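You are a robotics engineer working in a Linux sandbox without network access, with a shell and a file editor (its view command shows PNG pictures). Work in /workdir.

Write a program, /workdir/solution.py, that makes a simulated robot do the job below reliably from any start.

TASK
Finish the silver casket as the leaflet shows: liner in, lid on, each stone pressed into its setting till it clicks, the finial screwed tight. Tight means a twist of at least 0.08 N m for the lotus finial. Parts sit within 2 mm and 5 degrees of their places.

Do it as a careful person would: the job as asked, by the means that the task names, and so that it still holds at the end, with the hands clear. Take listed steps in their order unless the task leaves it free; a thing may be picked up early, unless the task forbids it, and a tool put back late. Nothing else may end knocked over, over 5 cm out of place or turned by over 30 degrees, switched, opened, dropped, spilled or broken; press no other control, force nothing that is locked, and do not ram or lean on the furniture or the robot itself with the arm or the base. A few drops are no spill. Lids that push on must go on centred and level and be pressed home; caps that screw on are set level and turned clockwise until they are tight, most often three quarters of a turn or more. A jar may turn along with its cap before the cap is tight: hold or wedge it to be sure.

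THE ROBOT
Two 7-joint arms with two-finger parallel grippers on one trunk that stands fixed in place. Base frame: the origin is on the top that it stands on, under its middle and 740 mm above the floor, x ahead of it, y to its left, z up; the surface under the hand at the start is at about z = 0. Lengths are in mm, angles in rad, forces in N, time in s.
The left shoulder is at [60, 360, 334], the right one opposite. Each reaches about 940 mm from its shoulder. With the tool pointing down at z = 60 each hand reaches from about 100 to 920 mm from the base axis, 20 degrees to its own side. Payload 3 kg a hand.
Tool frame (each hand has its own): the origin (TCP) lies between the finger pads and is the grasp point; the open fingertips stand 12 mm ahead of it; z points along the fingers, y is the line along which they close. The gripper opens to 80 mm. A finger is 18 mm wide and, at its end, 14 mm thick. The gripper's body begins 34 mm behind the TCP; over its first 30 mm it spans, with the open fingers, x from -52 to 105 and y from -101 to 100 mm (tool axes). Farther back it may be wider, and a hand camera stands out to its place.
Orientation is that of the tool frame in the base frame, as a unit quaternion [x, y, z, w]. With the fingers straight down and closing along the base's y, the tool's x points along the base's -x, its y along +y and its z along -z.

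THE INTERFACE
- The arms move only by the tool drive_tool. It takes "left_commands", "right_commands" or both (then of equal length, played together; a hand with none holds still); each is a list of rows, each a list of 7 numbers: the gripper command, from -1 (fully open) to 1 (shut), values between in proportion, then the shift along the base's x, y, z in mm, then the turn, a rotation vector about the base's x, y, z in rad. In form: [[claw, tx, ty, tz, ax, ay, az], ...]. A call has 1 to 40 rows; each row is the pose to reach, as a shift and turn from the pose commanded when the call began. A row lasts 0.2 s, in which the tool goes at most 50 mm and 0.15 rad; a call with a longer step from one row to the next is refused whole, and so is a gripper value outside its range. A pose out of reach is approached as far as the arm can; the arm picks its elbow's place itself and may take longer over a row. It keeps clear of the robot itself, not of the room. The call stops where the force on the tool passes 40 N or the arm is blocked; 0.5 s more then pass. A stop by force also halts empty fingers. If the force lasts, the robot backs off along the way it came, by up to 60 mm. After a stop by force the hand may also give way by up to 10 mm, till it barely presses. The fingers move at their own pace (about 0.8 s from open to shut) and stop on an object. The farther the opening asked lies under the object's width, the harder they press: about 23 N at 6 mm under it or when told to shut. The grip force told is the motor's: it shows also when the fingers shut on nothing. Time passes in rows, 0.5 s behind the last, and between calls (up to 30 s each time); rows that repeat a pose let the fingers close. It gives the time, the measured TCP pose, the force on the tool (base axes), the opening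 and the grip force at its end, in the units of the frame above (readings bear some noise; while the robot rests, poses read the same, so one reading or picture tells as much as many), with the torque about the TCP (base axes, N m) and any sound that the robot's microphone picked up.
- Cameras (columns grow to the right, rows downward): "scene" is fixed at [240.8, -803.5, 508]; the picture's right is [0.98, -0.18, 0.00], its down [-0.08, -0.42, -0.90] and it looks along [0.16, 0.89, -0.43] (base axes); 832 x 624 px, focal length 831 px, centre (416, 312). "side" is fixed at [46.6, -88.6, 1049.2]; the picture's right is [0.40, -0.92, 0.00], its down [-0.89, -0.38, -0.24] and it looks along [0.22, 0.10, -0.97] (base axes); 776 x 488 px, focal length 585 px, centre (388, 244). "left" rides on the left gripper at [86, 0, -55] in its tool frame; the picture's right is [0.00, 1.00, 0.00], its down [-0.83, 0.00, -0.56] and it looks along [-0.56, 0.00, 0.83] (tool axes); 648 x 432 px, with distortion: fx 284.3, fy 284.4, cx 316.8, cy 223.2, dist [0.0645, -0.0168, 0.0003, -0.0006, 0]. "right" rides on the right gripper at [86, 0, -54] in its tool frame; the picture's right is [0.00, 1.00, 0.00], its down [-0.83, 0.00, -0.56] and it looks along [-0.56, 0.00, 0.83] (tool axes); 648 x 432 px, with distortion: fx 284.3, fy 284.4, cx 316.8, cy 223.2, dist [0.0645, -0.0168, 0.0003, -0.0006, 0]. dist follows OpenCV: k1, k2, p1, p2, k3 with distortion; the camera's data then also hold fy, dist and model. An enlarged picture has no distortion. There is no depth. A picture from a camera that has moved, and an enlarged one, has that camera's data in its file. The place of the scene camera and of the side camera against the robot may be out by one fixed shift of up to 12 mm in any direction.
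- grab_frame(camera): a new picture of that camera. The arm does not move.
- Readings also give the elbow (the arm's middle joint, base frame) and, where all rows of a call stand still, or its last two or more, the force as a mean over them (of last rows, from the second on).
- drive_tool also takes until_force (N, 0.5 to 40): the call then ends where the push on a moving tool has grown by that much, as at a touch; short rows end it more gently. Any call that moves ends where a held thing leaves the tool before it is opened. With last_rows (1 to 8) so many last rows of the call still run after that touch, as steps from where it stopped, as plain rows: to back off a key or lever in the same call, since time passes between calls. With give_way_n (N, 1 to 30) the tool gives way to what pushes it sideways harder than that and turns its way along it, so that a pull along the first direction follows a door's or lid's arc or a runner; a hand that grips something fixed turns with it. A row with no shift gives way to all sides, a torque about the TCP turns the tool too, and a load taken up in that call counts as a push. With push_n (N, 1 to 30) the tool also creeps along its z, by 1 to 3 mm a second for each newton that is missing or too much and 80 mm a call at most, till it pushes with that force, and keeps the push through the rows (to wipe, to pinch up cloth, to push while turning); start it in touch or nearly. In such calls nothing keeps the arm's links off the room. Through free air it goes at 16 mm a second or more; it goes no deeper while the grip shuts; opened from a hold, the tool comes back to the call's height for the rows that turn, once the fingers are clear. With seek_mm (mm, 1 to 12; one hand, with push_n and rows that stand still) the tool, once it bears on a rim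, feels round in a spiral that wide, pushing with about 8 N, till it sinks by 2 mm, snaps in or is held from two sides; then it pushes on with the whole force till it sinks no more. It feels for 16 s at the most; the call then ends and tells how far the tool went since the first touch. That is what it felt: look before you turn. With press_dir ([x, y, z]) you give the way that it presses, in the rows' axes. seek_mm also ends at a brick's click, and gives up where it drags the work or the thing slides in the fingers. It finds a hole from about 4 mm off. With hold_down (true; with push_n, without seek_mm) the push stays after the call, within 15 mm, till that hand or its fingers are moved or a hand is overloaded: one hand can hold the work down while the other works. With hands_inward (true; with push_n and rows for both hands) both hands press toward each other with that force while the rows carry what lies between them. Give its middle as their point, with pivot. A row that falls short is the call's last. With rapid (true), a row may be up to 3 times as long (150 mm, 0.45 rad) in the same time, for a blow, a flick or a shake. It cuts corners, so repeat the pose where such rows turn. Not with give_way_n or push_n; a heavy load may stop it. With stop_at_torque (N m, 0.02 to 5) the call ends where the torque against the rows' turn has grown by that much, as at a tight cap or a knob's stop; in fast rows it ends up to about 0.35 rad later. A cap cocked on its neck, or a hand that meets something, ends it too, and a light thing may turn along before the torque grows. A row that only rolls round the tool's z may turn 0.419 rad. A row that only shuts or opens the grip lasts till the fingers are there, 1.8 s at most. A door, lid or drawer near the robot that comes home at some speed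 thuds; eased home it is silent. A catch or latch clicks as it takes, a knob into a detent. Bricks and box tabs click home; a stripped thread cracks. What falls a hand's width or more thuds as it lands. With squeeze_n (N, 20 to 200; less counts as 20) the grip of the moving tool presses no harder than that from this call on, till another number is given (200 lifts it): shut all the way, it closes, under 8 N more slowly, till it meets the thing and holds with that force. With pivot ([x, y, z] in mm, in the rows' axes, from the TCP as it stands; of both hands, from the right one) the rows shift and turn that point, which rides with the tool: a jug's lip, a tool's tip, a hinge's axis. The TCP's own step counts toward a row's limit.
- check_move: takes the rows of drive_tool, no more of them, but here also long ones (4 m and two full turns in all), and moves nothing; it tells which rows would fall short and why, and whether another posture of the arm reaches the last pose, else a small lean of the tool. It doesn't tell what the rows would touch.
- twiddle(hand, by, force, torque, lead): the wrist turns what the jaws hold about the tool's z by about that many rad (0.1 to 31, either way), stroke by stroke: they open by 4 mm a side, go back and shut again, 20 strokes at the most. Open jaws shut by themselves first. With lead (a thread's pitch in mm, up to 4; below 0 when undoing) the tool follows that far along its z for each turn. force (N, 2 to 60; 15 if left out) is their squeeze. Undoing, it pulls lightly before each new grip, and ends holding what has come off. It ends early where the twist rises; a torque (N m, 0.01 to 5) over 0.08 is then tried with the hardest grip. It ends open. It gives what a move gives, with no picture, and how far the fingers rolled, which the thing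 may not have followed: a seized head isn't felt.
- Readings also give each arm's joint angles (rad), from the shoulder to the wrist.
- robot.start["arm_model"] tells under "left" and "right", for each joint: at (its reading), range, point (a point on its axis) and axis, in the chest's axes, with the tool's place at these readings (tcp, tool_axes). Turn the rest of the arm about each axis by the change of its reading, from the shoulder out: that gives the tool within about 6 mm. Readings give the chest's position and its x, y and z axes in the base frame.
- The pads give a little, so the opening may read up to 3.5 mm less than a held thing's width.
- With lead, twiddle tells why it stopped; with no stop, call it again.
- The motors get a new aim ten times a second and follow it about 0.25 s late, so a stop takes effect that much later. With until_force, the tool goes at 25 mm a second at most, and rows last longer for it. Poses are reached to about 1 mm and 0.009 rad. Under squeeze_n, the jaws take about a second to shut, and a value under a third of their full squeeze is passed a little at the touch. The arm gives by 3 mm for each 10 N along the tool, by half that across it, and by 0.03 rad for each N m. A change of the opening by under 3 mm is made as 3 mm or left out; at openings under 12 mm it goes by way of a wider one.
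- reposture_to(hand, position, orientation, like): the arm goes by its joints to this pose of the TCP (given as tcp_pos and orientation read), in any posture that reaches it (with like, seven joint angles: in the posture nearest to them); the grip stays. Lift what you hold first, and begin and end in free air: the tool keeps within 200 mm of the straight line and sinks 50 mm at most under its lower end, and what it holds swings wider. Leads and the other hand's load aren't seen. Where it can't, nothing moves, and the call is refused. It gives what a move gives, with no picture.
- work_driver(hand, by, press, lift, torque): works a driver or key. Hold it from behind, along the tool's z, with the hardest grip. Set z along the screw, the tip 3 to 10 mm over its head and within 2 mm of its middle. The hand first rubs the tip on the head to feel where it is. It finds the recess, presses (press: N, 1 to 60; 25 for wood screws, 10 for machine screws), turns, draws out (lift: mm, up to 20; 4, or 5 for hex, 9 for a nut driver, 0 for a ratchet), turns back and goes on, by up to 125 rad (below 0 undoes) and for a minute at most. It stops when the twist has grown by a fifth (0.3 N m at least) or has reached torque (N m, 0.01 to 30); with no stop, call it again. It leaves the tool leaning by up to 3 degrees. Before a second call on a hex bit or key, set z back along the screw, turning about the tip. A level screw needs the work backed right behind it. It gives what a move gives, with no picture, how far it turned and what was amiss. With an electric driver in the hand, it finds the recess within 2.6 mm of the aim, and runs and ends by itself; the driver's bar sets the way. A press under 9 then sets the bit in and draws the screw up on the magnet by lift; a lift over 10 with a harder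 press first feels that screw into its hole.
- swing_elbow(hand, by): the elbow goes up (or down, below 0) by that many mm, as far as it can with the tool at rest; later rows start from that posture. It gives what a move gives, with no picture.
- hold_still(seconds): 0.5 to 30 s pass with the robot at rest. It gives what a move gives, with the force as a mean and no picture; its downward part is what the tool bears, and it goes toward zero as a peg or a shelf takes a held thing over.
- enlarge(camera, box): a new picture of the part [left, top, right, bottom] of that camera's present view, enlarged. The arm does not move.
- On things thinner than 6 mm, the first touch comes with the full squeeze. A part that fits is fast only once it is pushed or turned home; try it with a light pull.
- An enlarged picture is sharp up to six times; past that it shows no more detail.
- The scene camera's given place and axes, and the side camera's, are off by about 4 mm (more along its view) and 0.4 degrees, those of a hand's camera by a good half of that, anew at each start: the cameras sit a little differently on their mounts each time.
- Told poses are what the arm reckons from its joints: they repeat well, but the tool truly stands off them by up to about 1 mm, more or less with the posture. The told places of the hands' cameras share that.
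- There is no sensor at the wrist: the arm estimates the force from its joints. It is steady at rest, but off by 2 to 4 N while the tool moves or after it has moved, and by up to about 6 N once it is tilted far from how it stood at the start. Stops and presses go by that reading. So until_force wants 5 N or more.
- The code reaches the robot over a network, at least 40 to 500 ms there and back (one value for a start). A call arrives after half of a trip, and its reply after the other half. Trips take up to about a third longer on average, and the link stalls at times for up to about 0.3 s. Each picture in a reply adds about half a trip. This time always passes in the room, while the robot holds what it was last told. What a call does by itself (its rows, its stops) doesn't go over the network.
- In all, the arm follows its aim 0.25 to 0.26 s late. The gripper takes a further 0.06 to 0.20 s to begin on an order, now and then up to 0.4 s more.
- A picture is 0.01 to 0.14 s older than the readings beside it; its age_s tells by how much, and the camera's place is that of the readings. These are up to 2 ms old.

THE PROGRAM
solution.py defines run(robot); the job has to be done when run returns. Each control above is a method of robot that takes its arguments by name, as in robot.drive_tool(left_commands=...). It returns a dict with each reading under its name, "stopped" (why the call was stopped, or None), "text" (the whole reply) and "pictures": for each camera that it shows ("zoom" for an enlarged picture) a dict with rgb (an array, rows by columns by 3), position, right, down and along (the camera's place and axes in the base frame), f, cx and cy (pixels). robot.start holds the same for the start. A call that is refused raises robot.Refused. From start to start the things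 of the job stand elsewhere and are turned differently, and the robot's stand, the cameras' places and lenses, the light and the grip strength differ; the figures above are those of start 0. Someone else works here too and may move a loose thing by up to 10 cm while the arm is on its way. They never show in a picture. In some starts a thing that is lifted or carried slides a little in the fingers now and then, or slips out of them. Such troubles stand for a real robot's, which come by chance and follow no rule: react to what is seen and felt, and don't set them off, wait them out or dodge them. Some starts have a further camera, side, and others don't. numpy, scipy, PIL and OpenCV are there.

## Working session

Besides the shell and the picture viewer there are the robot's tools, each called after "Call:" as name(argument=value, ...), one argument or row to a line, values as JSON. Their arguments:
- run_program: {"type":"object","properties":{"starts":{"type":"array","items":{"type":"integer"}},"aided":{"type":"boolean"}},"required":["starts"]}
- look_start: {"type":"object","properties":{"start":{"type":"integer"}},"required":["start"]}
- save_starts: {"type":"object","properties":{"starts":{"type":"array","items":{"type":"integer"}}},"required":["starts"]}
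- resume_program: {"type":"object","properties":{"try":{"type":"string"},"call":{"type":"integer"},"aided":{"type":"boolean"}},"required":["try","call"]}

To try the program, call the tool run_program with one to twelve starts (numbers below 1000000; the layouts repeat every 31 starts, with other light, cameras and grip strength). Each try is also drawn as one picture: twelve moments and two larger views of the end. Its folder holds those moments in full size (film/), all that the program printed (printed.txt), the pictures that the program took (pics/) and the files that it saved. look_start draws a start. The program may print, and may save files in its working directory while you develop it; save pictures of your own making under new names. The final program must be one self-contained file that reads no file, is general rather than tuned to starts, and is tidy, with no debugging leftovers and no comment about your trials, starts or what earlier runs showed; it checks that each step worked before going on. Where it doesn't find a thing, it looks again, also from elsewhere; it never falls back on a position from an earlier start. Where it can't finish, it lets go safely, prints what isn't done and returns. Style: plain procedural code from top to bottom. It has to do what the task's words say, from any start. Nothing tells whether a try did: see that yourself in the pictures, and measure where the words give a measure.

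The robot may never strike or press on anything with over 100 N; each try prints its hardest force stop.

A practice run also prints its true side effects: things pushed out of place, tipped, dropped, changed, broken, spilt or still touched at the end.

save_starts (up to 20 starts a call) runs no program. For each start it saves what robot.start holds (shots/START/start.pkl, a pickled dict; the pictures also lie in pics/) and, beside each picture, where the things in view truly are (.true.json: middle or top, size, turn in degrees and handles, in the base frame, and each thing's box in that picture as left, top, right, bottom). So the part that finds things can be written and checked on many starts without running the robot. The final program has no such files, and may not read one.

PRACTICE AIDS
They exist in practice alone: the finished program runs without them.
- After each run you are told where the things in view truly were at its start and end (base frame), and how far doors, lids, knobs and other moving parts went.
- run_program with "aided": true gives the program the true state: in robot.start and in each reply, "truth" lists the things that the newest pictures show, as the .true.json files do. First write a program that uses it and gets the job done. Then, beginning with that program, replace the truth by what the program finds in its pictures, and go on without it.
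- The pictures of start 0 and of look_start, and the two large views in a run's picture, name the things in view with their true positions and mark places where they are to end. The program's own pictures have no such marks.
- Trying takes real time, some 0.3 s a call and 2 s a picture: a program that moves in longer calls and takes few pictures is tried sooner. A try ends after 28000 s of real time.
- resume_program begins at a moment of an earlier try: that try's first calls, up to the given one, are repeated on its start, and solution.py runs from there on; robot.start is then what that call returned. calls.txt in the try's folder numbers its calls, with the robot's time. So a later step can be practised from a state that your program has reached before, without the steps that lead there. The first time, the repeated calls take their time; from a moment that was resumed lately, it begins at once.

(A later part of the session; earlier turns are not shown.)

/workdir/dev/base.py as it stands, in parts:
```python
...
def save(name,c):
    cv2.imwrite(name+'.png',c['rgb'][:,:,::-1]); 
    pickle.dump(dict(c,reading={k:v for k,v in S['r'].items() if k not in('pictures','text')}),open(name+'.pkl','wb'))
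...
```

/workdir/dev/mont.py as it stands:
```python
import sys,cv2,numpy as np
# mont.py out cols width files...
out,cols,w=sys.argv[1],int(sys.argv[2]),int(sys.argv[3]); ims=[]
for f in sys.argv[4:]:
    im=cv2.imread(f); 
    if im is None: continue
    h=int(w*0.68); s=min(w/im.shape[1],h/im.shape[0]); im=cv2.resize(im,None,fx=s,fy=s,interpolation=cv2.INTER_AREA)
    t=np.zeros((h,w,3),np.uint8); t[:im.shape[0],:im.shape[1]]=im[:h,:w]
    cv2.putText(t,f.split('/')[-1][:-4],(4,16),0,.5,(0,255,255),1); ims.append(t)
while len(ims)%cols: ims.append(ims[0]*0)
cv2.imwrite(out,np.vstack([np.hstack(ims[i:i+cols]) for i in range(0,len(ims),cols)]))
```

Call:
run_program(
  starts=[1],
)

```text
start 1: the program ran to its end; ended at 96 s after 141 calls; force stops 0; side effects: none; picture: runs/004_start1/film.png
truly, at the start (base frame, mm): velvet liner middle [119.0, 74.0, 14.0], turned -109.0 degrees; casket lid middle [261.0, 318.0, 16.0], turned 21.0 degrees; oval turquoise middle [225.0, 191.0, 6.0], turned 123.0 degrees; oval turquoise middle [403.0, -29.0, 6.0], turned 19.0 degrees; square amethyst middle [360.0, -12.0, 5.0], turned -127.0 degrees; square amethyst middle [202.0, -249.0, 5.0], turned 152.0 degrees; round garnet middle [171.0, -158.0, 5.0], turned -102.0 degrees; round garnet middle [100.0, -200.0, 5.0], turned -137.0 degrees; round garnet middle [145.0, -34.0, 5.0], turned -135.0 degrees; round garnet middle [275.0, 160.0, 5.0], turned -81.0 degrees; lotus finial middle [122.0, -83.0, 11.0], turned -52.0 degrees; leaflet middle [587.0, 121.0, 133.0], turned -86.0 degrees; teal-stone link middle [353.0, -342.0, 25.0], turned -90.0 degrees; silver casket middle [263.0, 60.0, 32.0], turned -90.0 degrees; sorting board middle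 [283.0, -125.0, 4.0], turned -90.0 degrees; teal-stone link middle [293.0, -342.0, 25.0], turned -90.0 degrees
truly, at the end (base frame, mm): velvet liner middle [119.0, 74.0, 14.0], turned -109.0 degrees; casket lid middle [261.0, 318.0, 16.0], turned 21.0 degrees; oval turquoise middle [225.0, 191.0, 6.0], turned 123.0 degrees; oval turquoise middle [403.0, -29.0, 6.0], turned 19.0 degrees; square amethyst middle [360.0, -12.0, 5.0], turned -127.0 degrees; square amethyst middle [202.0, -249.0, 5.0], turned 152.0 degrees; round garnet middle [171.0, -158.0, 5.0], turned -102.0 degrees; round garnet middle [100.0, -200.0, 5.0], turned -137.0 degrees; round garnet middle [145.0, -34.0, 5.0], turned -135.0 degrees; round garnet middle [275.0, 160.0, 5.0], turned -81.0 degrees; lotus finial middle [122.0, -83.0, 11.0], turned -52.0 degrees; sorting board middle [283.0, -125.0, 4.0], turned -90.0 degrees; silver casket middle [263.0, 60.0, 32.0], turned -90.0 degrees; teal-stone link middle [233.0, -342.0, 25.0], turned -90.0 degrees; teal-stone link middle [293.0, -342.0, 25.0], turned -90.0 degrees; link rest middle [290.0, -342.0, 7.0], turned -90.0 degrees
nd would fall short: row 8 (row 8: the arm is stretched; short by 12.0 mm and 0.175 rad; no clear posture reaches the last pose from here; it does with the tool turned by [0.489, -0.175, 0.0] rad about the base axes)
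right go [261. 318. 102.] err [-0.4  0.1 -0.1] rot [-0.25  0.07  0.04] stop None F [-1.2, 0.7, -0.4] w 79.9 t 65.3 []
lid 7 right hand would fall short: row 7 (row 7: the arm would meet the other arm; short by 0.0 mm and 0.087 rad; no clear posture reaches the last pose from here; it does with the tool turned by [-0.07, 0.244, 0.0] rad about the base axes)
lid 8 right hand would fall short: row 3, 4 (row 3: the arm would meet the other arm; short by 12.0 mm and 0.14 rad; no clear posture reaches the last pose from here; it does with the tool turned by [0.087, 0.227, 0.07] rad about the base axes)
right go [263 160 160] err [-0.1 -1.  -0.5] rot [0.36 0.03 0.13] stop None F [-1.5, 0.8, -1.2] w 79.9 t 67.3 []
right go [119.  74. 120.] err [ 0.5 -0.2  0.3] rot [-0.08 -0.24  0.32] stop None F [0.3, 0.9, 0.9] w 79.9 t 69.1 []
right go [119.  74. 120.] err [-0.4  0.9  0.5] rot [-0.3  -0.12 -0.28] stop None F [-1.5, -1.0, -0.5] w 79.9 t 71.3 []
right go [119.  74. 120.] err [-0.2  0.3  0. ] rot [0.   0.23 0.34] stop None F [0.2, -0.1, -0.7] w 79.9 t 73.5 []
right go [151.14  62.3  113.97] err [-0.14 -0.5   0.33] rot [ 0.15 -0.01 -0.39] stop None F [-0.7, 0.6, -1.6] w 79.9 t 75.2 []
right go [119.  74. 120.] err [ 0.2  0.2 -0.9] rot [-0.18 -0.19 -0.01] stop None F [0.5, 1.2, -0.8] w 79.9 t 77.8 []
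right go [180   0 160] err [-0.2 -0.3  0. ] rot [-0.04 -0.11 -0.39] stop None F [-0.3, 1.3, 0.2] w 79.9 t 80.8 []
right go [122. -83.  81.] err [-0.1  0.   0.2] rot [-0.19 -0.17  0.33] stop None F [0.8, 0.9, 1.0] w 79.9 t 82.8 []
right go [122. -83.  81.] err [0.6 0.3 0.1] rot [-0.11  0.23  0.23] stop None F [-0.1, 0.6, 0.5] w 79.9 t 84.9 []
right go [122. -83.  81.] err [-0.4 -0.3  0.2] rot [ 0.18  0.18 -4.17] stop stopped in row 5 (right hand): the arm was blocked (arm near the robot's body); the commanded pose is now the measured one F [0.4, -1.2, -0.4] w 79.9 t 87.0 []
right go [140.87 -68.26  76.78] err [-0.57 -0.14 -0.28] rot [-0.27  0.03  0.23] stop None F [-1.0, 0.0, -0.5] w 79.9 t 88.5 []
right go [ 136.74 -101.87   76.78] err [-0.04 -0.53  0.42] rot [-0.18 -0.4  -0.54] stop None F [-0.9, 0.8, -2.9] w 79.9 t 93.3 []
right go [122. -83.  81.] err [0.5 0.2 0.1] rot [-0.24 -0.08 -0.16] stop None F [1.6, -0.3, 0.4] w 79.9 t 95.4 []
real 93.8192527294159
```

```bash
cd /workdir; head -16 runs/004_start1/printed.txt | cut -c1-330; grep -v "^right go" runs/004_start1/printed.txt | tail -n +12 | cut -c1-250; cd runs/004_start1;  python3 ../../dev/mont.py ../../v/m.png 4 490 fing80w.png fing80.png fing12.png fing0.png hand_scene80.png hand_scene0.png fin_0.png fin_1.png fin_3.png fin_4.png liner_0.png liner_3.png lid_0.png lid_2.png lid_4.png cask_4.png
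```

```text
[[-0.42 -0.5  -0.45  2.34 -0.22  1.26  0.2 ]] [0.]
left repost [300 700 400] err [-1.5  0.8  0.5] [-0.3  -0.42 -0.08] q [-0.43 -0.5  -0.46  2.34 -0.22  1.26  0.19] like [-0.42 -0.5  -0.45  2.34 -0.22  1.26  0.2 ] dt 1.8 None []
[[ 0.47 -0.52  0.37  2.78  0.24  0.86  0.64]] [0.]
right repost [ 300 -100  250] err [-0.4 -0.1  0.3] [-0.11  0.   -0.11] q [ 0.47 -0.52  0.38  2.78  0.24  0.86  0.64] like [ 0.47 -0.52  0.37  2.78  0.24  0.86  0.64] dt 1.6 None []
[[ 0.76 -0.49  0.07  2.79  0.04  0.84  0.79]] [0.]
right repost [ 300 -100  250] err [-0.1  0.1  0.1] [-0.11  0.11 -0.11] q [ 0.73 -0.49  0.1   2.79  0.06  0.84  0.78] like [ 0.76 -0.49  0.07  2.79  0.04  0.84  0.79] dt 1.2 None []
right go [ 300 -100  200] err [0.  0.2 0. ] rot [-0.11  0.23 -0.11] stop None F [0.2, 1.0, -1.2] w 79.9 t 5.6 []
[ 0.72 -0.36  0.12  2.84  0.07  0.67  0.78]
right go [ 300 -125   60] err [-0.7 -0.8 -0.3] rot [ 0.34 -0.34  0.34] stop None F [0.9, 0.1, 1.0] w 79.9 t 7.1 []
[ 0.66  0.12  0.09  2.91 -0.09  0.11  0.83]
real 4.281930923461914
right go [ 270 -125   35] err [1.  0.3 0.3] rot [-0.23 -0.11 -0.23] stop None F [0.8, -1.2, 0.2] w 79.9 t 7.9 []
right go [ 270 -125   35] err [0.1 0.6 0.5] rot [-0.23  0.   -0.23] stop None F [0.8, -1.5, 0.3] w 79.9 t 9.3 []
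right go [ 270 -125   35] err [-0.4 -0.4 -0.2] rot [0.46 0.   0.34] stop None F [-0.3, -1.0, 0.2] w 40.0 t 11.2 []
right go [ 270 -125   35] err [-0.3 -0.3 -0.2] rot [0.   0.23 0.23] stop None F [-0.8, -1.3, 0.3] w 11.9 t 12.9 []
right go [ 270 -125   35] err [-0.1  0.3 -0.2] rot [-0.23 -0.23 -0.11] stop None F [-1.3, -0.2, 0.2] w 0.0 t 14.5 []
lid 7 right hand would fall short: row 7 (row 7: the arm would meet the other arm; short by 0.0 mm and 0.087 rad; no clear posture reaches the last pose from here; it does with the tool turned by [-0.07, 0.244, 0.0] rad about the base axes)
lid 8 right hand would fall short: row 3, 4 (row 3: the arm would meet the other arm; short by 12.0 mm and 0.14 rad; no clear posture reaches the last pose from here; it does with the tool turned by [0.087, 0.227, 0.07] rad about the base axes)
real 93.8192527294159
```

View /workdir/v/m.png

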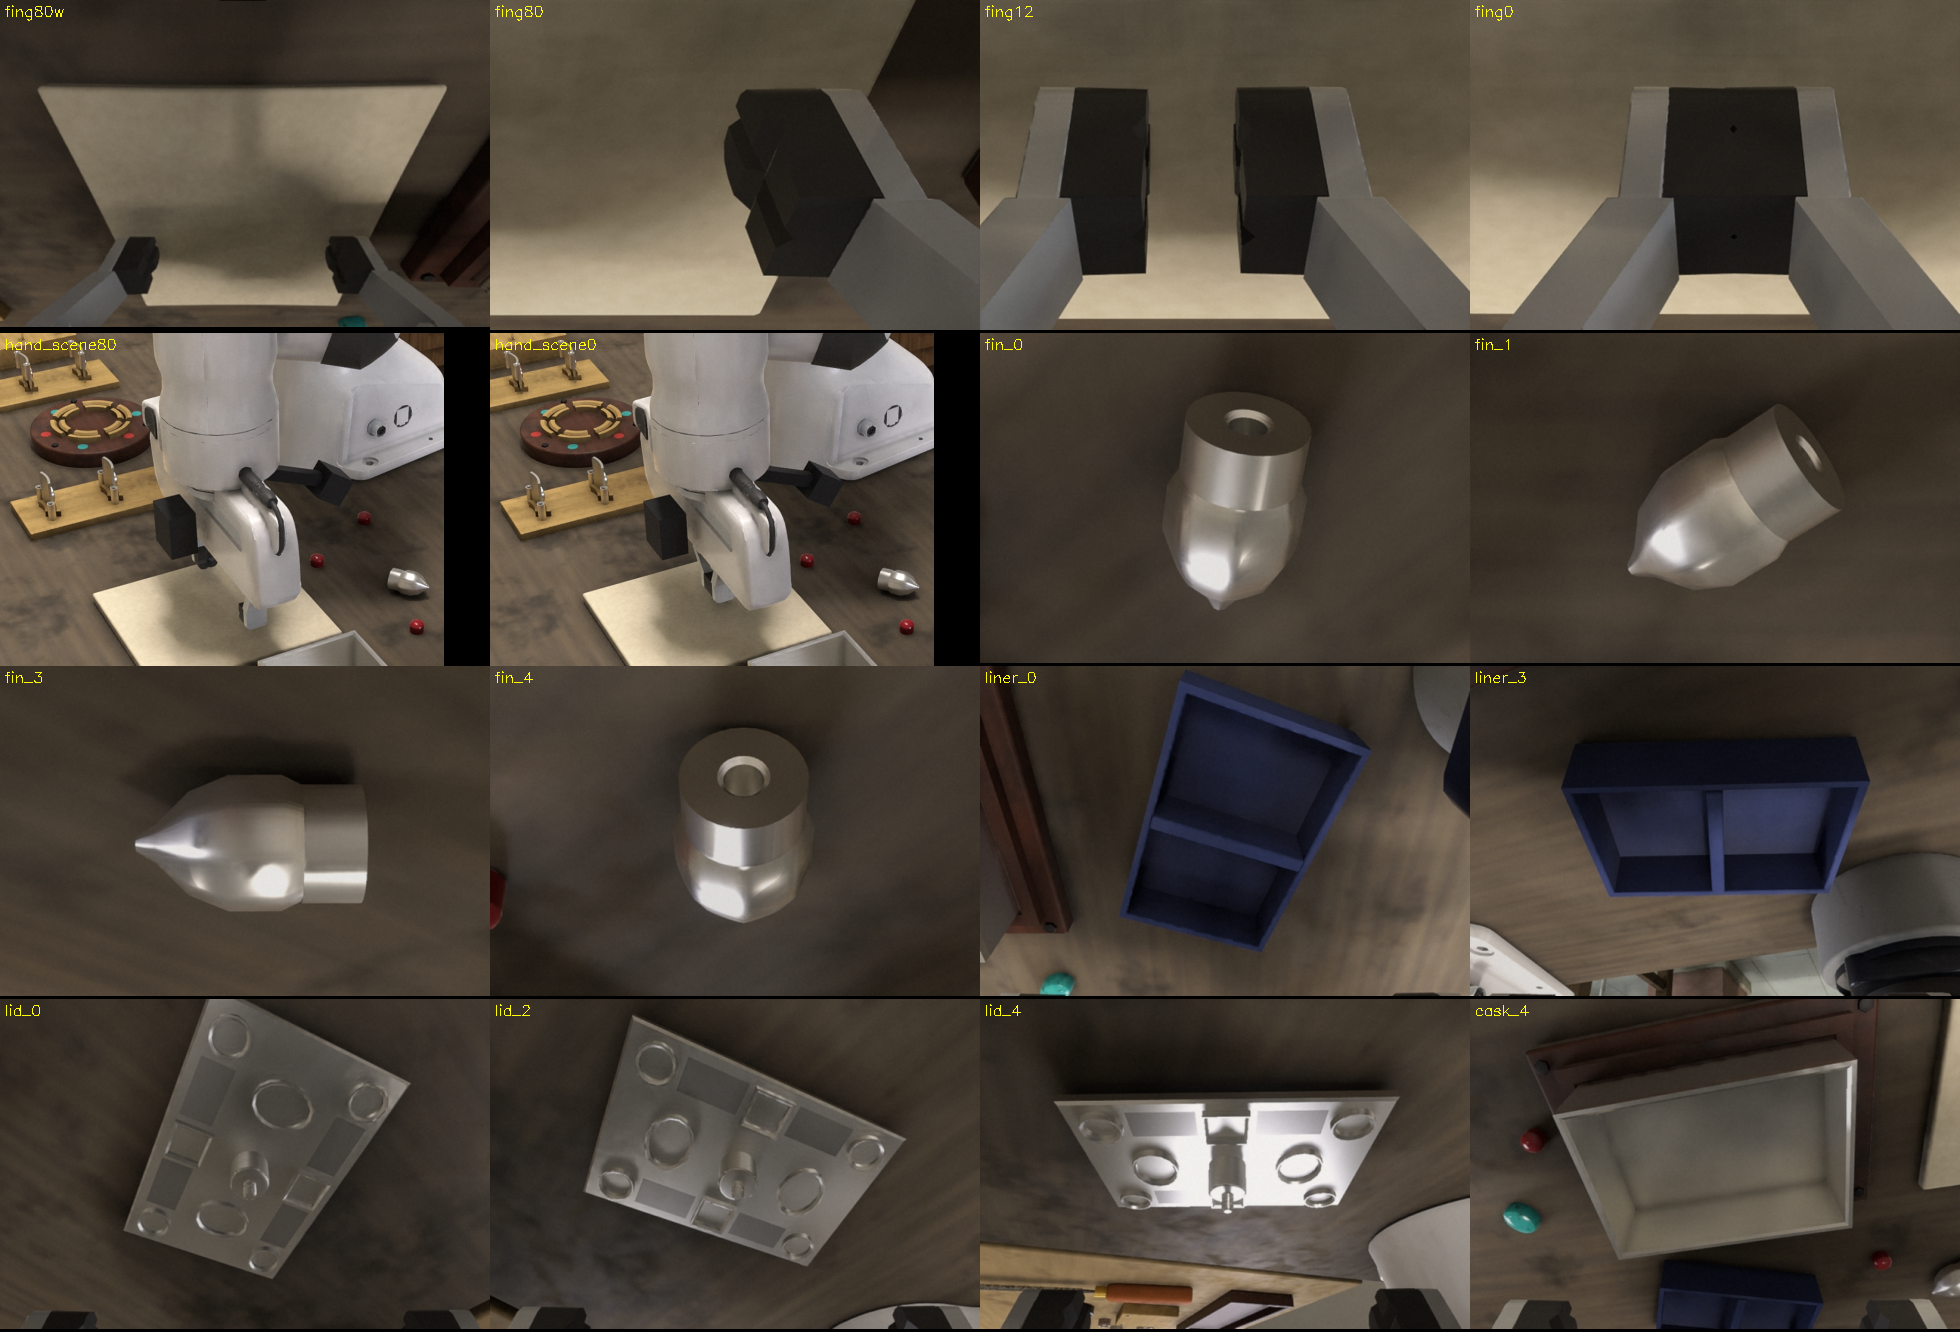

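```bash
cd /workdir; cat > dev/vis.py <<'E'
import numpy as np, cv2, pickle, glob
from scipy.spatial.transform import Rotation as Rot
from scipy.optimize import least_squares
np.set_printoptions(precision=2,suppress=True,linewidth=160)
def load(f):
    c=pickle.load(open(f,'rb')); c['R']=np.array([c['right'],c['down'],c['along']]).T; c['p']=np.array(c['position']); 
    c['img']=cv2.GaussianBlur(c['rgb'].astype(np.float32),(0,0),0.8)
    c['img']=np.log(c['img']+20)
    return c
def tool(c,h):
    r=c['reading']; return np.array(r[h+'_tcp_pos']),Rot.from_quat(r[h+'_orientation']).as_matrix()
def cor(c,k):
    return dict(c,p=c['p']+c['R']@k[:3],R=c['R']@Rot.from_rotvec(np.radians(k[3:6])).as_matrix())
def proj(c,P):
    d=(P-c['p'])@c['R']; x=d[...,0]/d[...,2]; y=d[...,1]/d[...,2]
    if 'dist' in c:
        k1,k2,p1,p2,k3=c['dist']; r2=x*x+y*y; g=1+k1*r2+k2*r2*r2
        x,y=x*g+2*p1*x*y+p2*(r2+2*x*x),y*g+p1*(r2+2*y*y)+2*p2*x*y
    return np.stack([c['cx']+c['f']*x,c['cy']+c.get('fy',c['f'])*y],-1)
def samp(img,uv,off=0.0):
    s=uv.shape[:-1]; u=(uv.reshape(s[0],-1,2)-off).astype(np.float32)
    return cv2.remap(img,u,None,cv2.INTER_LINEAR,borderMode=cv2.BORDER_REPLICATE).reshape(*s,-1)
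def rectify(c,o,ax,ay,hx,hy,res):
    xs=np.arange(-hx,hx+1e-6,res);ys=np.arange(-hy,hy+1e-6,res)
    P=np.array(o)+xs[None,:,None]*np.array(ax)+ys[:,None,None]*np.array(ay)
    return samp(c['rgb'],proj(c,P),.5)
def poly(pts,step=3,closed=True,trim=0.5):
    pts=np.array(pts,float); P=[];T=[]
    for a,b in zip(pts,np.roll(pts,-1,0)) if closed else zip(pts[:-1],pts[1:]):
        n=int(step); t=(np.arange(n)+.5)/n
        P.append(a+t[:,None]*(b-a));T.append(np.tile((b-a)/np.linalg.norm(b-a),(n,1)))
    return np.vstack(P),np.vstack(T)
def rect(a,b,z,n=20,c=(0,0)): return poly([[c[0]+a,c[1]+b,z],[c[0]-a,c[1]+b,z],[c[0]-a,c[1]-b,z],[c[0]+a,c[1]-b,z]],n)
def ring(a,b,z,n=24,c=(0,0)):
    t=np.arange(n)*2*np.pi/n; T=np.c_[-a*np.sin(t),b*np.cos(t),0*t]
    return np.c_[c[0]+a*np.cos(t),c[1]+b*np.sin(t),z+0*t],T/np.linalg.norm(T,axis=1,keepdims=True)
def cat(*L): return np.vstack([l[0] for l in L]),np.vstack([l[1] for l in L])
def place(E,x):
    R=Rot.from_euler('xyz',x[3:6],degrees=True).as_matrix(); return E[0]@R.T+x[:3],E[1]@R.T
def normals(c,P,T):
    uv=proj(c,P); t=proj(c,P+T*.1)-uv; t/=np.linalg.norm(t,axis=-1,keepdims=True)+1e-12
    return uv,np.stack([t[...,1],-t[...,0]],-1),t
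def match(c,P,T,reach):
    uv,n,t=normals(c,P,T); s=np.arange(-reach-1,reach+1.01,.5)
    pr=sum(samp(c['img'],uv[:,None]+s[None,:,None]*n[:,None]+k*t[:,None],.5) for k in(-2,0,2))/3
    g=np.linalg.norm(pr[:,2:]-pr[:,:-2],axis=2); s=s[1:-1]
    w=g*np.exp(-.5*(s/reach)**2); i=w[:,1:-1].argmax(1)+1; r=np.arange(len(i))
    a,b,d=g[r,i-1],g[r,i],g[r,i+1]; den=np.minimum(a-2*b+d,-1e-6)
    o=s[i]+.5*np.clip(.5*(a-d)/den,-1,1)
    H,W=c['img'].shape[:2]; ok=(uv[:,0]>3)&(uv[:,0]<W-3)&(uv[:,1]>3)&(uv[:,1]<H-3)&(b>=a)&(b>=d)
    return uv+o[:,None]*n,n,ok*np.minimum(b/.08,1)
def icp(model,x,reaches,prior=None,fs=.5):
    # model(x)-> list of (cam,P,T)
    x=np.array(x,float); x0=x.copy()
    for reach in reaches:
        M=[match(c,P,T,reach) for c,P,T in model(x)]
        def res(x):
            r=[((proj(c,P)-m[0])*m[1]).sum(1)*m[2] for (c,P,T),m in zip(model(x),M)]
            if prior is not None: r.append((x-x0)/prior)
            return np.concatenate(r)
        o=least_squares(res,x,loss='cauchy',f_scale=max(fs,reach/5),max_nfev=8,x_scale=1.0); x=o.x
    return x,np.median(np.abs(o.fun))
def cem(c,E,x0,sig,n=400,it=8,seed=0):
    rng=np.random.default_rng(seed); x=np.array(x0,float); sig=np.array(sig,float)
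    z=(x[:3]-c['p'])@c['R'][:,2]; ppm=c['f']/z
    for k in range(it):
        b=np.clip(sig[:2].max()*ppm*.35,.8,6)
        im=cv2.GaussianBlur(c['img'].mean(2),(0,0),b); G=np.dstack([cv2.Sobel(im,-1,1,0),cv2.Sobel(im,-1,0,1)])*b/8
        X=x+rng.normal(size=(n,6))*sig; X[0]=x
        R=Rot.from_euler('xyz',X[:,3:],degrees=True).as_matrix()
        uv=proj(c,E[0]@R.transpose(0,2,1)+X[:,None,:3]); nn=normals(c,*place(E,x))[1]
        s=np.tanh(np.abs((samp(G,uv,.5)*nn).sum(2))/.05).mean(1)
        e=X[np.argsort(-s)[:n//16]]; x=e.mean(0); sig=np.maximum(e.std(0)*1.2,sig*.4)
    return x,s.max()
def draw(c,P,scale=1):
    im=c['rgb'][:,:,::-1].copy(); im=cv2.resize(im,None,fx=scale,fy=scale)
    for u in proj(c,P)*scale: cv2.circle(im,(int(u[0]),int(u[1])),1,(0,255,0),-1)
    return im
def sheet(name,ims,cols,w=None):
    if w: ims=[cv2.resize(i,(w,int(w*i.shape[0]/i.shape[1])),interpolation=cv2.INTER_AREA) for i in ims]
    H=max(i.shape[0] for i in ims);W=max(i.shape[1] for i in ims)
    ims=[cv2.copyMakeBorder(i,0,H-i.shape[0],0,W-i.shape[1],0) for i in ims]
    while len(ims)%cols: ims.append(ims[0]*0)
    cv2.imwrite(name,np.vstack([np.hstack(ims[i:i+cols]) for i in range(0,len(ims),cols)]))
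E
cat > dev/c1.py <<'E'
from vis import *
D='../runs/004_start1/'
cs=[load(f) for f in sorted(glob.glob(D+'cask_*.pkl')) if 'w.' not in f]
def E(t): return cat(rect(58,40,0),rect(58-t,40-t,0))
xs=[]
for c in cs:
    x,s=cem(c,E(2.5),[263,60,52,0,0,90],[3,3,3,0,0,1])
    x,r=icp(lambda x:[(c,*place(E(x[6]),x))],[*x,2.5],[4,3,2,2]); xs.append(x); print(x,round(s,2),round(r,2))
def m(x): return [(cor(c,x[7:]),*place(E(x[6]),x)) for c in cs]
# init by pose residuals
def res(x):
    return np.concatenate([(proj(cor(c,x[7:]),place(E(2.5),x)[0])-proj(c,place(E(2.5),xi)[0])).ravel() for c,xi in zip(cs,xs)])
x=least_squares(res,[263,60,52,0,0,90,2.5,0,0,0,0,0,0]).x; print(x)
x,r=icp(m,x,[3,2,2]); print(x,r)
for c in cs:
    cc=cor(c,x[7:]); xi,r=icp(lambda y:[(cc,*place(E(x[6]),y))],x[:6],[3,2,2]); print(xi-x[:6],round(r,2), c['R'].T@(tool(c,'right')[0]-c['p']))
np.save('k004.npy',x[7:])
E
cd dev; time python3 c1.py
```

```text
[264.07  62.1   54.15  -0.13   0.05  90.17   2.03] 0.82 0.09
[262.76  62.83  53.8   -0.11   0.08  90.17   3.05] 0.8 0.06
[264.56  61.16  52.34   0.8   -0.28  90.58   2.09] 0.73 0.04
[261.58  62.19  54.04   0.33  -0.05  90.19   2.85] 0.79 0.03
[261.07  60.75  54.2    0.09   0.03  90.17   2.05] 0.89 0.09
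[261.3   59.67  54.02   0.22   0.07  90.19   1.95] 0.77 0.06
[261.41  63.24  53.35   0.19  -0.04  90.15   2.  ] 0.89 0.1
[259.72  61.91  54.34  -0.15   0.08  90.09   2.51] 0.8 0.04
[264.44  63.09  50.64  -0.2    0.21  90.15   2.08] 0.82 0.06
[264.56  60.82  54.53  -0.     0.15  90.14   2.13] 0.85 0.09
[264.18  59.54  54.31  -0.05   0.15  90.22   2.05] 0.87 0.12
[ 262.57   60.8    51.01    0.2    -0.17   89.4  1448.02   -0.06   -2.32    1.34    0.11   -0.49    0.63]
[  262.81    60.89    51.59     0.11     0.29    90.42 26550.31    -1.89    -1.61     1.36     0.3      0.2     -0.2 ] 0.0
[-0.03 -0.14  0.08  0.08 -0.27  0.02] 0.0 [-0.58 40.14 93.16]
[-0.    0.07 -0.33  0.   -0.09  0.01] 0.0 [-0.39 40.16 92.51]
[ 0.28 -0.06 -0.19 -0.04 -0.16  0.01] 0.0 [-0.86 40.63 93.25]
[ 0.05 -0.01 -0.05  0.13 -0.01  0.04] 0.0 [ 0.04 39.92 92.33]
[ 0.09 -0.03  0.09 -0.25 -0.06  0.02] 0.0 [ 0.6  40.11 92.68]
[-0.01 -0.1  -0.05 -0.14 -0.04  0.09] 0.0 [ 0.59 40.19 92.98]
[-0.05  0.13  0.15  0.05  0.14 -0.05] 0.0 [-0.01 39.45 92.82]
[ 0.27  0.03 -0.12 -0.11  0.01 -0.01] 0.0 [-0.34 39.71 92.39]
[-0.19 -0.08  0.03 -0.11 -0.38 -0.04] 0.0 [-0.75 40.   92.7 ]
[-0.12  0.15  0.56  0.23 -0.2  -0.07] 0.0 [-0.57 40.66 93.23]
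[-0.19 -0.33  0.31 -0.09 -0.4   0.05] 0.0 [-0.2  40.76 93.08]
real	0m2.298s
user	0m2.773s
sys	0m0.148s
```

```bash
cd /workdir/dev; cat > c1.py <<'E'
from vis import *
D='../runs/004_start1/'
fs=[f for f in sorted(glob.glob(D+'cask_*.pkl')) if 'w.' not in f]
cs=[load(f) for f in fs]
def E(t): return cat(rect(58,40,0),rect(58-t,40-t,0))
xs=[]
for c in cs:
    x,s=cem(c,E(2),[263,60,52,0,0,90],[3,3,3,0,0,1])
    x,r=icp(lambda x:[(c,*place(E(2),x))],x,[4,3,2,2]); xs.append(x); print(x,round(s,2),round(r,2))
def m(x): return [(cor(c,x[6:]),*place(E(2),x)) for c in cs]
def res(x):
    return np.concatenate([(proj(cor(c,x[6:]),place(E(2),x)[0])-proj(c,place(E(2),xi)[0])).ravel() for c,xi in zip(cs,xs)])
x=least_squares(res,[263,60,52,0,0,90,0,0,0,0,0,0],loss='cauchy').x; print(x)
x,r=icp(m,x,[3,2,2]); print(x,r)
ims=[]
for c,f in zip(cs,fs):
    cc=cor(c,x[6:]); xi,r=icp(lambda y:[(cc,*place(E(2),y))],x[:6],[3,2,2]); w=load(f[:-4]+'w.pkl'); print(xi-x[:6],round(r,2), w['p']-c['p'])
    ims.append(draw(cc,place(E(2),xi)[0]))
np.save('k004.npy',x[6:]); sheet('../v/m.png',ims[:4],2)
E
python3 c1.py
```

```text
[264.09  62.11  54.12  -0.13   0.06  90.17] 0.82 0.06
[262.57  60.74  54.89   0.3   -1.16  90.35] 0.75 0.1
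[263.23  62.17  54.3   -0.24   0.12  90.13] 0.77 0.05
[261.52  62.15  54.03  -0.12   0.05  90.09] 0.78 0.07
[261.03  60.79  54.13   0.06   0.02  90.18] 0.91 0.07
[261.33  59.67  54.07   0.26   0.06  90.19] 0.82 0.08
[261.4   63.24  53.34   0.13  -0.02  90.16] 0.9 0.14
[262.23  61.93  54.36  -0.13   0.01  90.13] 0.79 0.04
[264.93  62.12  53.22  -0.25  -0.01  90.16] 0.74 0.05
[264.66  60.64  54.29  -0.03   0.15  90.16] 0.86 0.06
[264.19  59.52  54.24  -0.01   0.16  90.21] 0.89 0.13
[262.78  60.75  51.68   0.04   0.07  89.93  -0.79  -1.96   1.2    0.19  -0.18   0.18]
[262.81  60.84  51.65   0.08   0.19  90.23  -1.49  -1.69   1.27   0.26   0.06  -0.07] 0.12469379239513989
[-0.03 -0.09  0.07  0.09 -0.18  0.03] 0.06 [-0.1  0.1  0. ]
[-0.02  0.1  -0.34 -0.12 -0.04 -0.02] 0.08 [0.1 0.  0. ]
[ 0.21  0.02 -0.14 -0.06 -0.04 -0.01] 0.06 [ 0.  -0.1  0. ]
[ 0.06  0.01 -0.02 -0.06  0.09 -0.03] 0.07 [0.1 0.  0. ]
[ 0.06 -0.02  0.01 -0.12 -0.    0.03] 0.08 [0.1 0.1 0. ]
[ 0.04 -0.1   0.01 -0.07 -0.07  0.06] 0.08 [ 0.1  0.  -0.1]
[-0.06  0.15  0.11  0.16  0.   -0.  ] 0.1 [-0.2  0.1  0. ]
[ 0.26  0.02 -0.06 -0.09  0.02 -0.05] 0.07 [-0.2  0.  -0.2]
[-0.13 -0.05 -0.01 -0.08 -0.23  0.  ] 0.06 [-0.1  0.1  0. ]
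[-0.02 -0.12  0.24  0.06 -0.16 -0.05] 0.08 [0.  0.1 0. ]
[-0.16 -0.27  0.2  -0.05 -0.3   0.08] 0.13 [0.1 0.  0.1]
```

View /workdir/v/m.png

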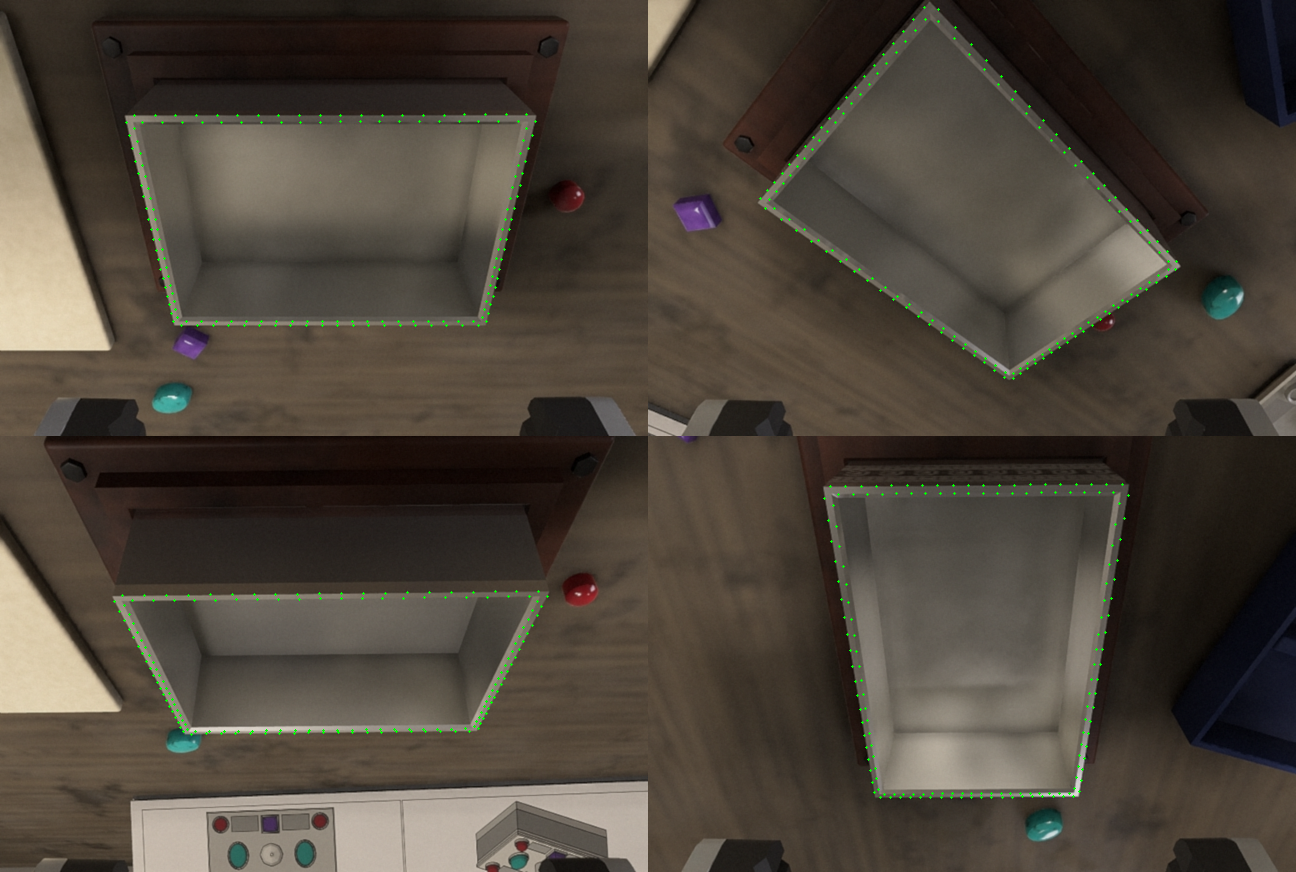

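```bash
cd /workdir/dev; cat > c2.py <<'E'
from vis import *
D='../runs/004_start1/'; k=np.load('k004.npy')
def L(n): return [cor(load(f),k) for f in sorted(glob.glob(D+n+'_*.pkl')) if 'w.' not in f]
cs=L('lid')
E=rect(59,41,0,30)
for c in cs:
    x,s=cem(c,E,[261,318,10,0,0,21],[1,1,2,0,0,.5]); x,r=icp(lambda x:[(c,*place(E,x))],x,[3,2,2],prior=np.array([9,9,9,.1,.1,9])); print(x,s,r)
def grid(im,hx,hy,res,st=5):
    im=np.ascontiguousarray(im[:,:,::-1])
    for v in np.arange(-100,101,st):
        i=int(round((v+hx)/res)); j=int(round((v+hy)/res))
        col=(0,255,255) if v%10==0 else (0,160,160)
        if abs(v)<=hx: cv2.line(im,(i,0),(i,6),col); cv2.putText(im,str(v),(i-8,18),0,.35,col) if v%10==0 else 0
        if abs(v)<=hy: cv2.line(im,(0,j),(6,j),col); cv2.putText(im,str(v),(8,j+4),0,.35,col) if v%10==0 else 0
    return im
x,r=icp(lambda x:[(c,*place(E,x)) for c in cs],[261,318,9,0,0,21],[5,3,2,2],prior=np.array([9,9,9,.1,.1,9])); print('lid',x,r)
np.save('lid004.npy',x)
R=Rot.from_euler('xyz',x[3:],degrees=True).as_matrix()
ims=[grid(rectify(c,x[:3],R[:,0],R[:,1],64,46,.135),64,46,.135) for c in (cs[0],cs[2],cs[3],cs[4])]
sheet('../v/m.png',ims,2)
cs=L('liner'); 
def E2(y): return cat(rect(54,36,0),rect(54-y[0],36-y[0],0),poly([[y[1],-30,y[2]],[y[1],30,y[2]]],20,False),poly([[-y[1],-30,y[2]],[-y[1],30,y[2]]],20,False))
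x,r=icp(lambda x:[(c,*place(E2(x[6:]),x)) for c in cs],[119,74,28,0,0,-109,3,3,0],[4,3,2,2],prior=np.array([9,9,9,.1,.1,9,9,9,9])); print('liner',x,r)
E
python3 c2.py
```

```text
[260.83 318.71   8.41  -0.     0.02  20.82] 0.9641036687170785 0.055992393190113135
[260.7  319.     7.95   0.29   0.05  20.83] 0.988967765514819 0.09348129816937906
[260.75 318.98   8.24   0.24  -0.05  20.86] 0.994232376544888 0.056198211224844974
[260.94 318.76   8.53   0.     0.    20.92] 0.9585896022355637 0.04665783862265803
[260.93 319.51   7.99  -0.06   0.02  20.86] 0.9632515001826405 0.06137478421272542
[261.22 318.84   8.49  -0.01   0.01  20.85] 0.9929618970894672 0.05252151295993064
lid [260.85 318.79   8.48  -0.06  -0.06  20.84] 0.1324309525147861
liner [ 118.87   74.71   26.65   -0.14   -0.03 -108.58    3.05    2.95    0.45] 0.11191745848313725
```

View /workdir/v/m.png

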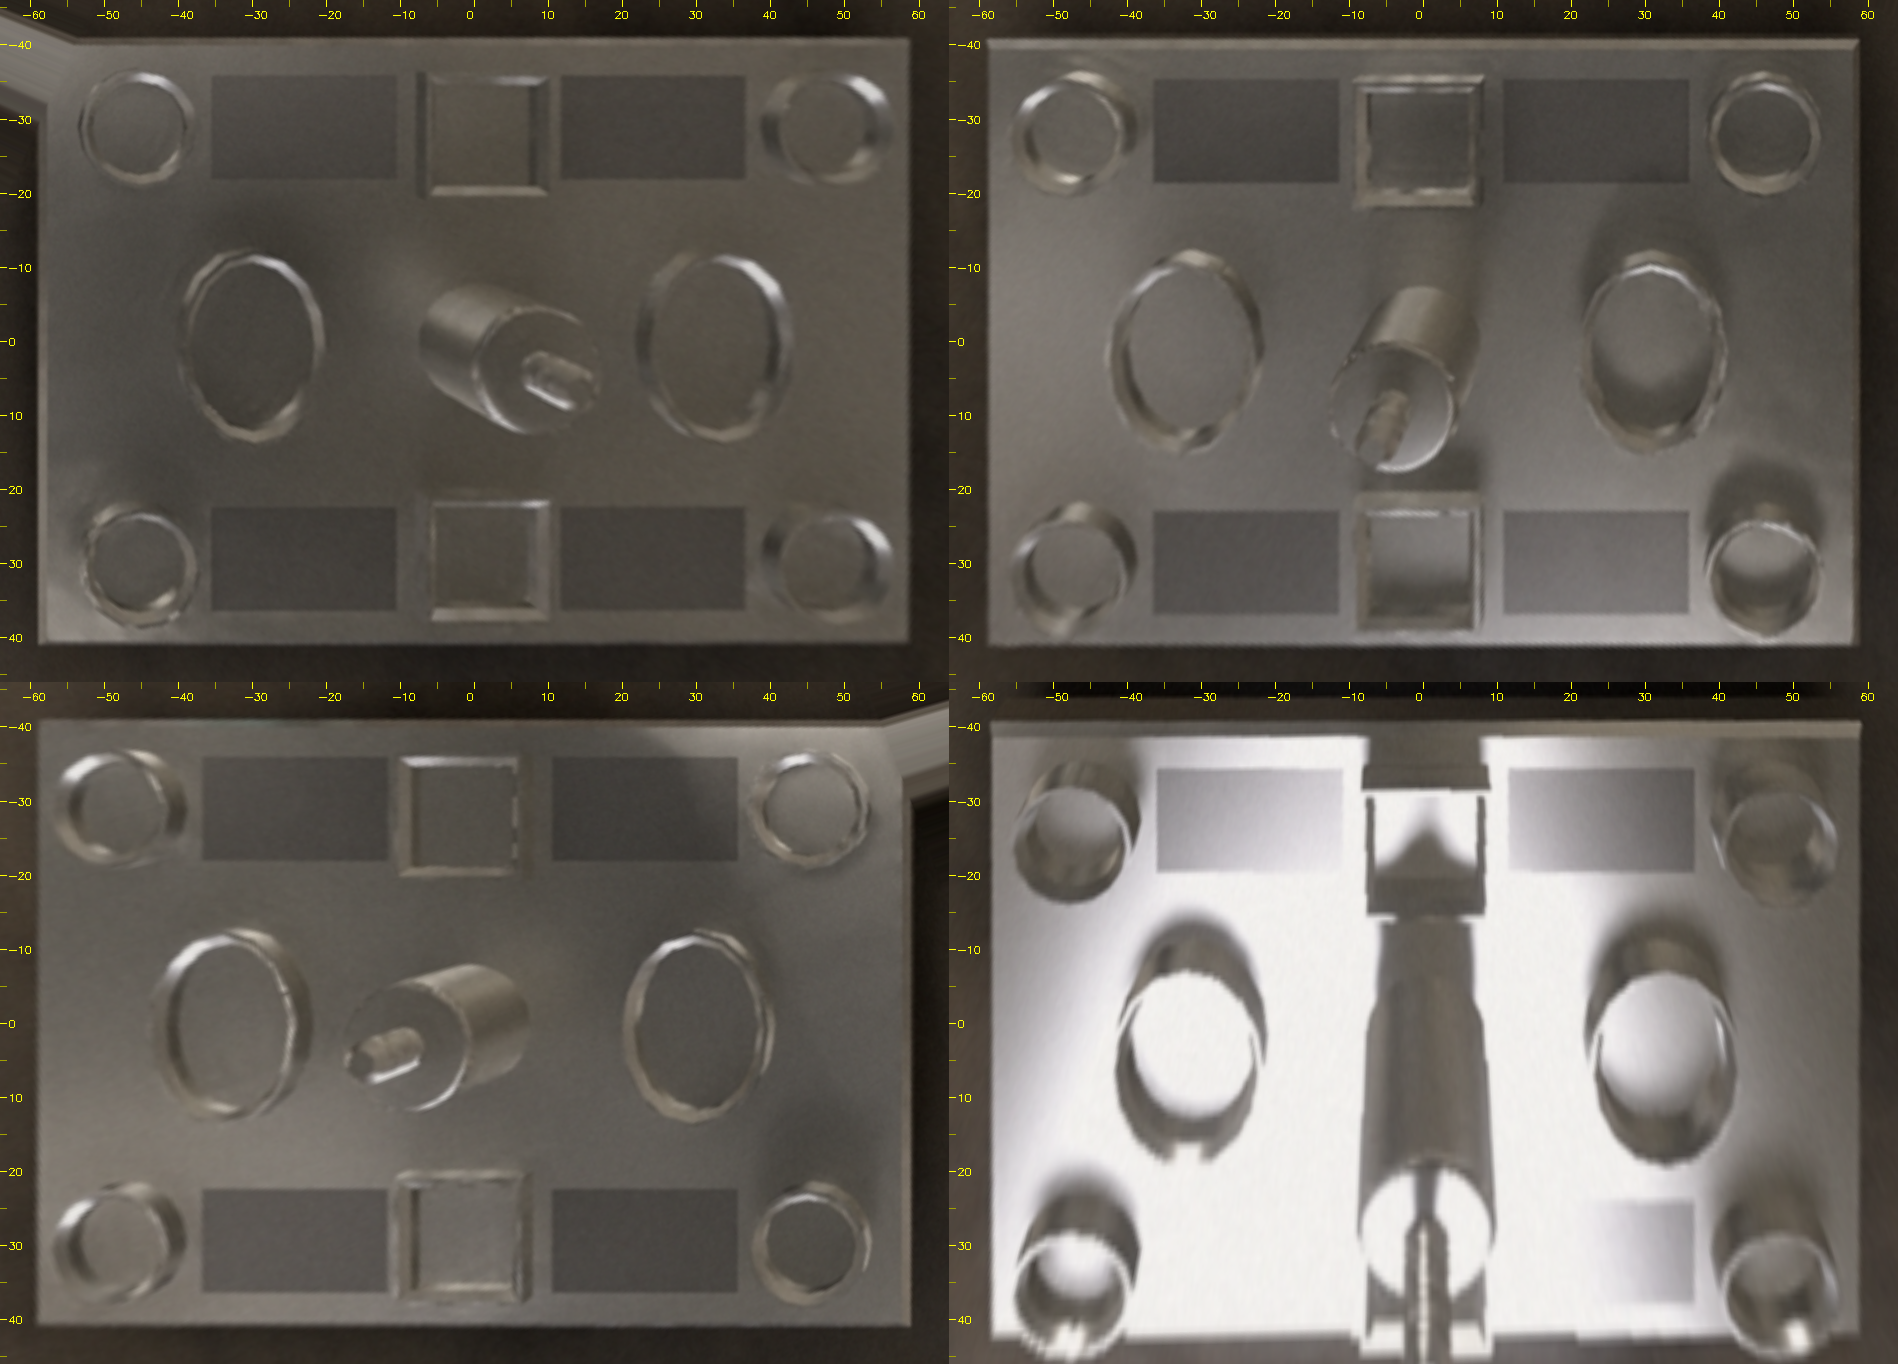

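```bash
cd /workdir/dev; cat > c3.py <<'E'
from vis import *
D='../runs/004_start1/'; k=np.load('k004.npy')
def L(n): return [cor(load(f),k) for f in sorted(glob.glob(D+n+'_*.pkl')) if 'w.' not in f]
cs=L('lid'); x0=np.load('lid004.npy'); x0[2]=9.3
def panels(g): return cat(*[rect(g[2],g[3],0,10,(sx*g[0],sy*g[1])) for sx in(1,-1) for sy in(1,-1)])
def outline(c,x,g):
    P,T=rect(g[0],g[1],g[2],30); P2,_=rect(g[0],g[1],-g[3],30)
    N=np.c_[T[:,1],-T[:,0],0*T[:,0]]; Pw,Nw=place((P,N),x); vis=((c['p']-Pw)*Nw).sum(1)>15
    return cat((P,T),(P2[vis],T[vis]))
# per view pose from the panels, shared geometry
n=len(cs)
def m(v): return [(c,*place(cat(panels(v[:4]),outline(c,x0,v[4:8])),v[8+6*i:14+6*i])) for i,c in enumerate(cs)]
xs=[icp(lambda x:[(c,*place(cat(panels([23.5,29,12.5,7]),outline(c,x0,[59,41,0,2])),x))],x0,[4,3,2])[0] for c in cs]
v,r=icp(m,[23.5,29,12.5,7,59,41,0,2,*np.concatenate(xs)],[2,2,2],prior=np.r_[[9]*4,.001,9,9,9,[9]*6*n]); print(v[:8],r); xs=v[8:].reshape(-1,6); print(xs)
def tst(name,f,g,reach=[3,2,2]):
    g,r=icp(lambda g:[(c,*place(f(g),x)) for c,x in zip(cs,xs)],g,reach); print(name,g,round(r,2)); return g
for r0,h in((7.3,3),(6.2,0),(7.3,0),(6.8,3),(7,3.5)):
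    tst('round',lambda g:cat(*[ring(g[2],g[2],g[3],24,(sx*g[0],sy*g[1])) for sx in(1,-1) for sy in(1,-1)]),[46,29,r0,h])
for r0,h in((8,3),(6.8,0),(8,0),(7.3,3)):
    tst('square',lambda g:cat(*[rect(g[1],g[1],g[2],8,(0,sy*g[0])) for sy in(1,-1)]),[29,r0,h])
for r0,h in((1.3,3),(.3,0),(1.3,0)):
    tst('oval',lambda g:cat(*[ring(g[1],g[2],g[3],32,(sx*g[0],0)) for sx in(1,-1)]),[31,8+r0,11+r0,h])
for h in (14,15,16):tst('boss',lambda g:ring(g[0],g[0],g[1],32),[7.5,h],[5,3,2])
for h in (22,23):tst('stud',lambda g:ring(g[0],g[0],g[1],16),[1.6,h],[4,3,2])
# side views of boss
ims=[]
c=cs[4];x=xs[4]
R=Rot.from_euler('xyz',x[3:],degrees=True).as_matrix()
def grid(im,hx,hy,res,st=1):
    im=np.ascontiguousarray(im[:,:,::-1])
    for v in np.arange(-100,101,st):
        i=int(round((v+hx)/res)); j=int(round((v+hy)/res))
        col=(0,255,255) if v%5==0 else (0,160,160)
        if abs(v)<=hx: cv2.line(im,(i,0),(i,6),col); cv2.putText(im,str(v),(i-8,18),0,.35,col) if v%5==0 else 0
        if abs(v)<=hy: cv2.line(im,(0,j),(6,j),col); cv2.putText(im,str(v),(8,j+4),0,.35,col) if v%5==0 else 0
    return im
ims.append(grid(rectify(c,x[:3]+[0,0,12],R[:,0],[0,0,-1],22,14,.05),22,14,.05))
fs=L('fin'); c=fs[3]
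a=np.radians(-52-90); ax=np.array([np.cos(a),np.sin(a),0]); o=np.array([122,-82.4,10.2]); vv=o-c['p']; ay=np.cross(ax,vv);ay/=np.linalg.norm(ay)
ims.append(grid(rectify(c,o,ax,ay,22,14,.05),22,14,.05))
sheet('../v/m.png',ims,2)
E
python3 c3.py
```

```text
[23.45 28.92 12.43  6.94 59.   41.06 -1.19  1.2 ] 0.05880946631593127
[[260.83 318.78   9.56  -0.15   0.06  20.83]
 [260.74 319.01   9.2    0.07   0.18  20.87]
 [260.72 318.98   9.48   0.03  -0.14  20.84]
 [260.88 318.8    9.61  -0.1    0.02  20.91]
 [260.94 319.44   9.23  -0.15   0.    20.84]
 [261.25 318.79   9.64   0.     0.05  20.88]]
round [45.96 28.93  7.36  2.51] 0.16
round [46.01 29.02  6.14 -0.02] 0.07
round [46.1  29.12  7.43 -0.86] 0.02
round [45.88 28.9   7.26  2.7 ] 0.12
round [45.86 28.91  7.25  2.73] 0.14
square [28.65  7.72  2.91] 0.05
square [28.45  7.05  0.13] 0.08
square [29.27  8.14 -0.41] 0.04
square [28.65  7.71  2.94] 0.06
oval [30.98  9.53 12.25  2.42] 0.16
oval [31.01  8.1  11.   -0.04] 0.05
oval [31.14  9.55 12.57 -0.65] 0.08
boss [ 7.51 14.16] 0.21
boss [ 7.51 14.12] 0.2
boss [ 7.49 14.11] 0.22
stud [ 1.45 22.01] 0.1
stud [ 1.48 21.95] 0.23
```

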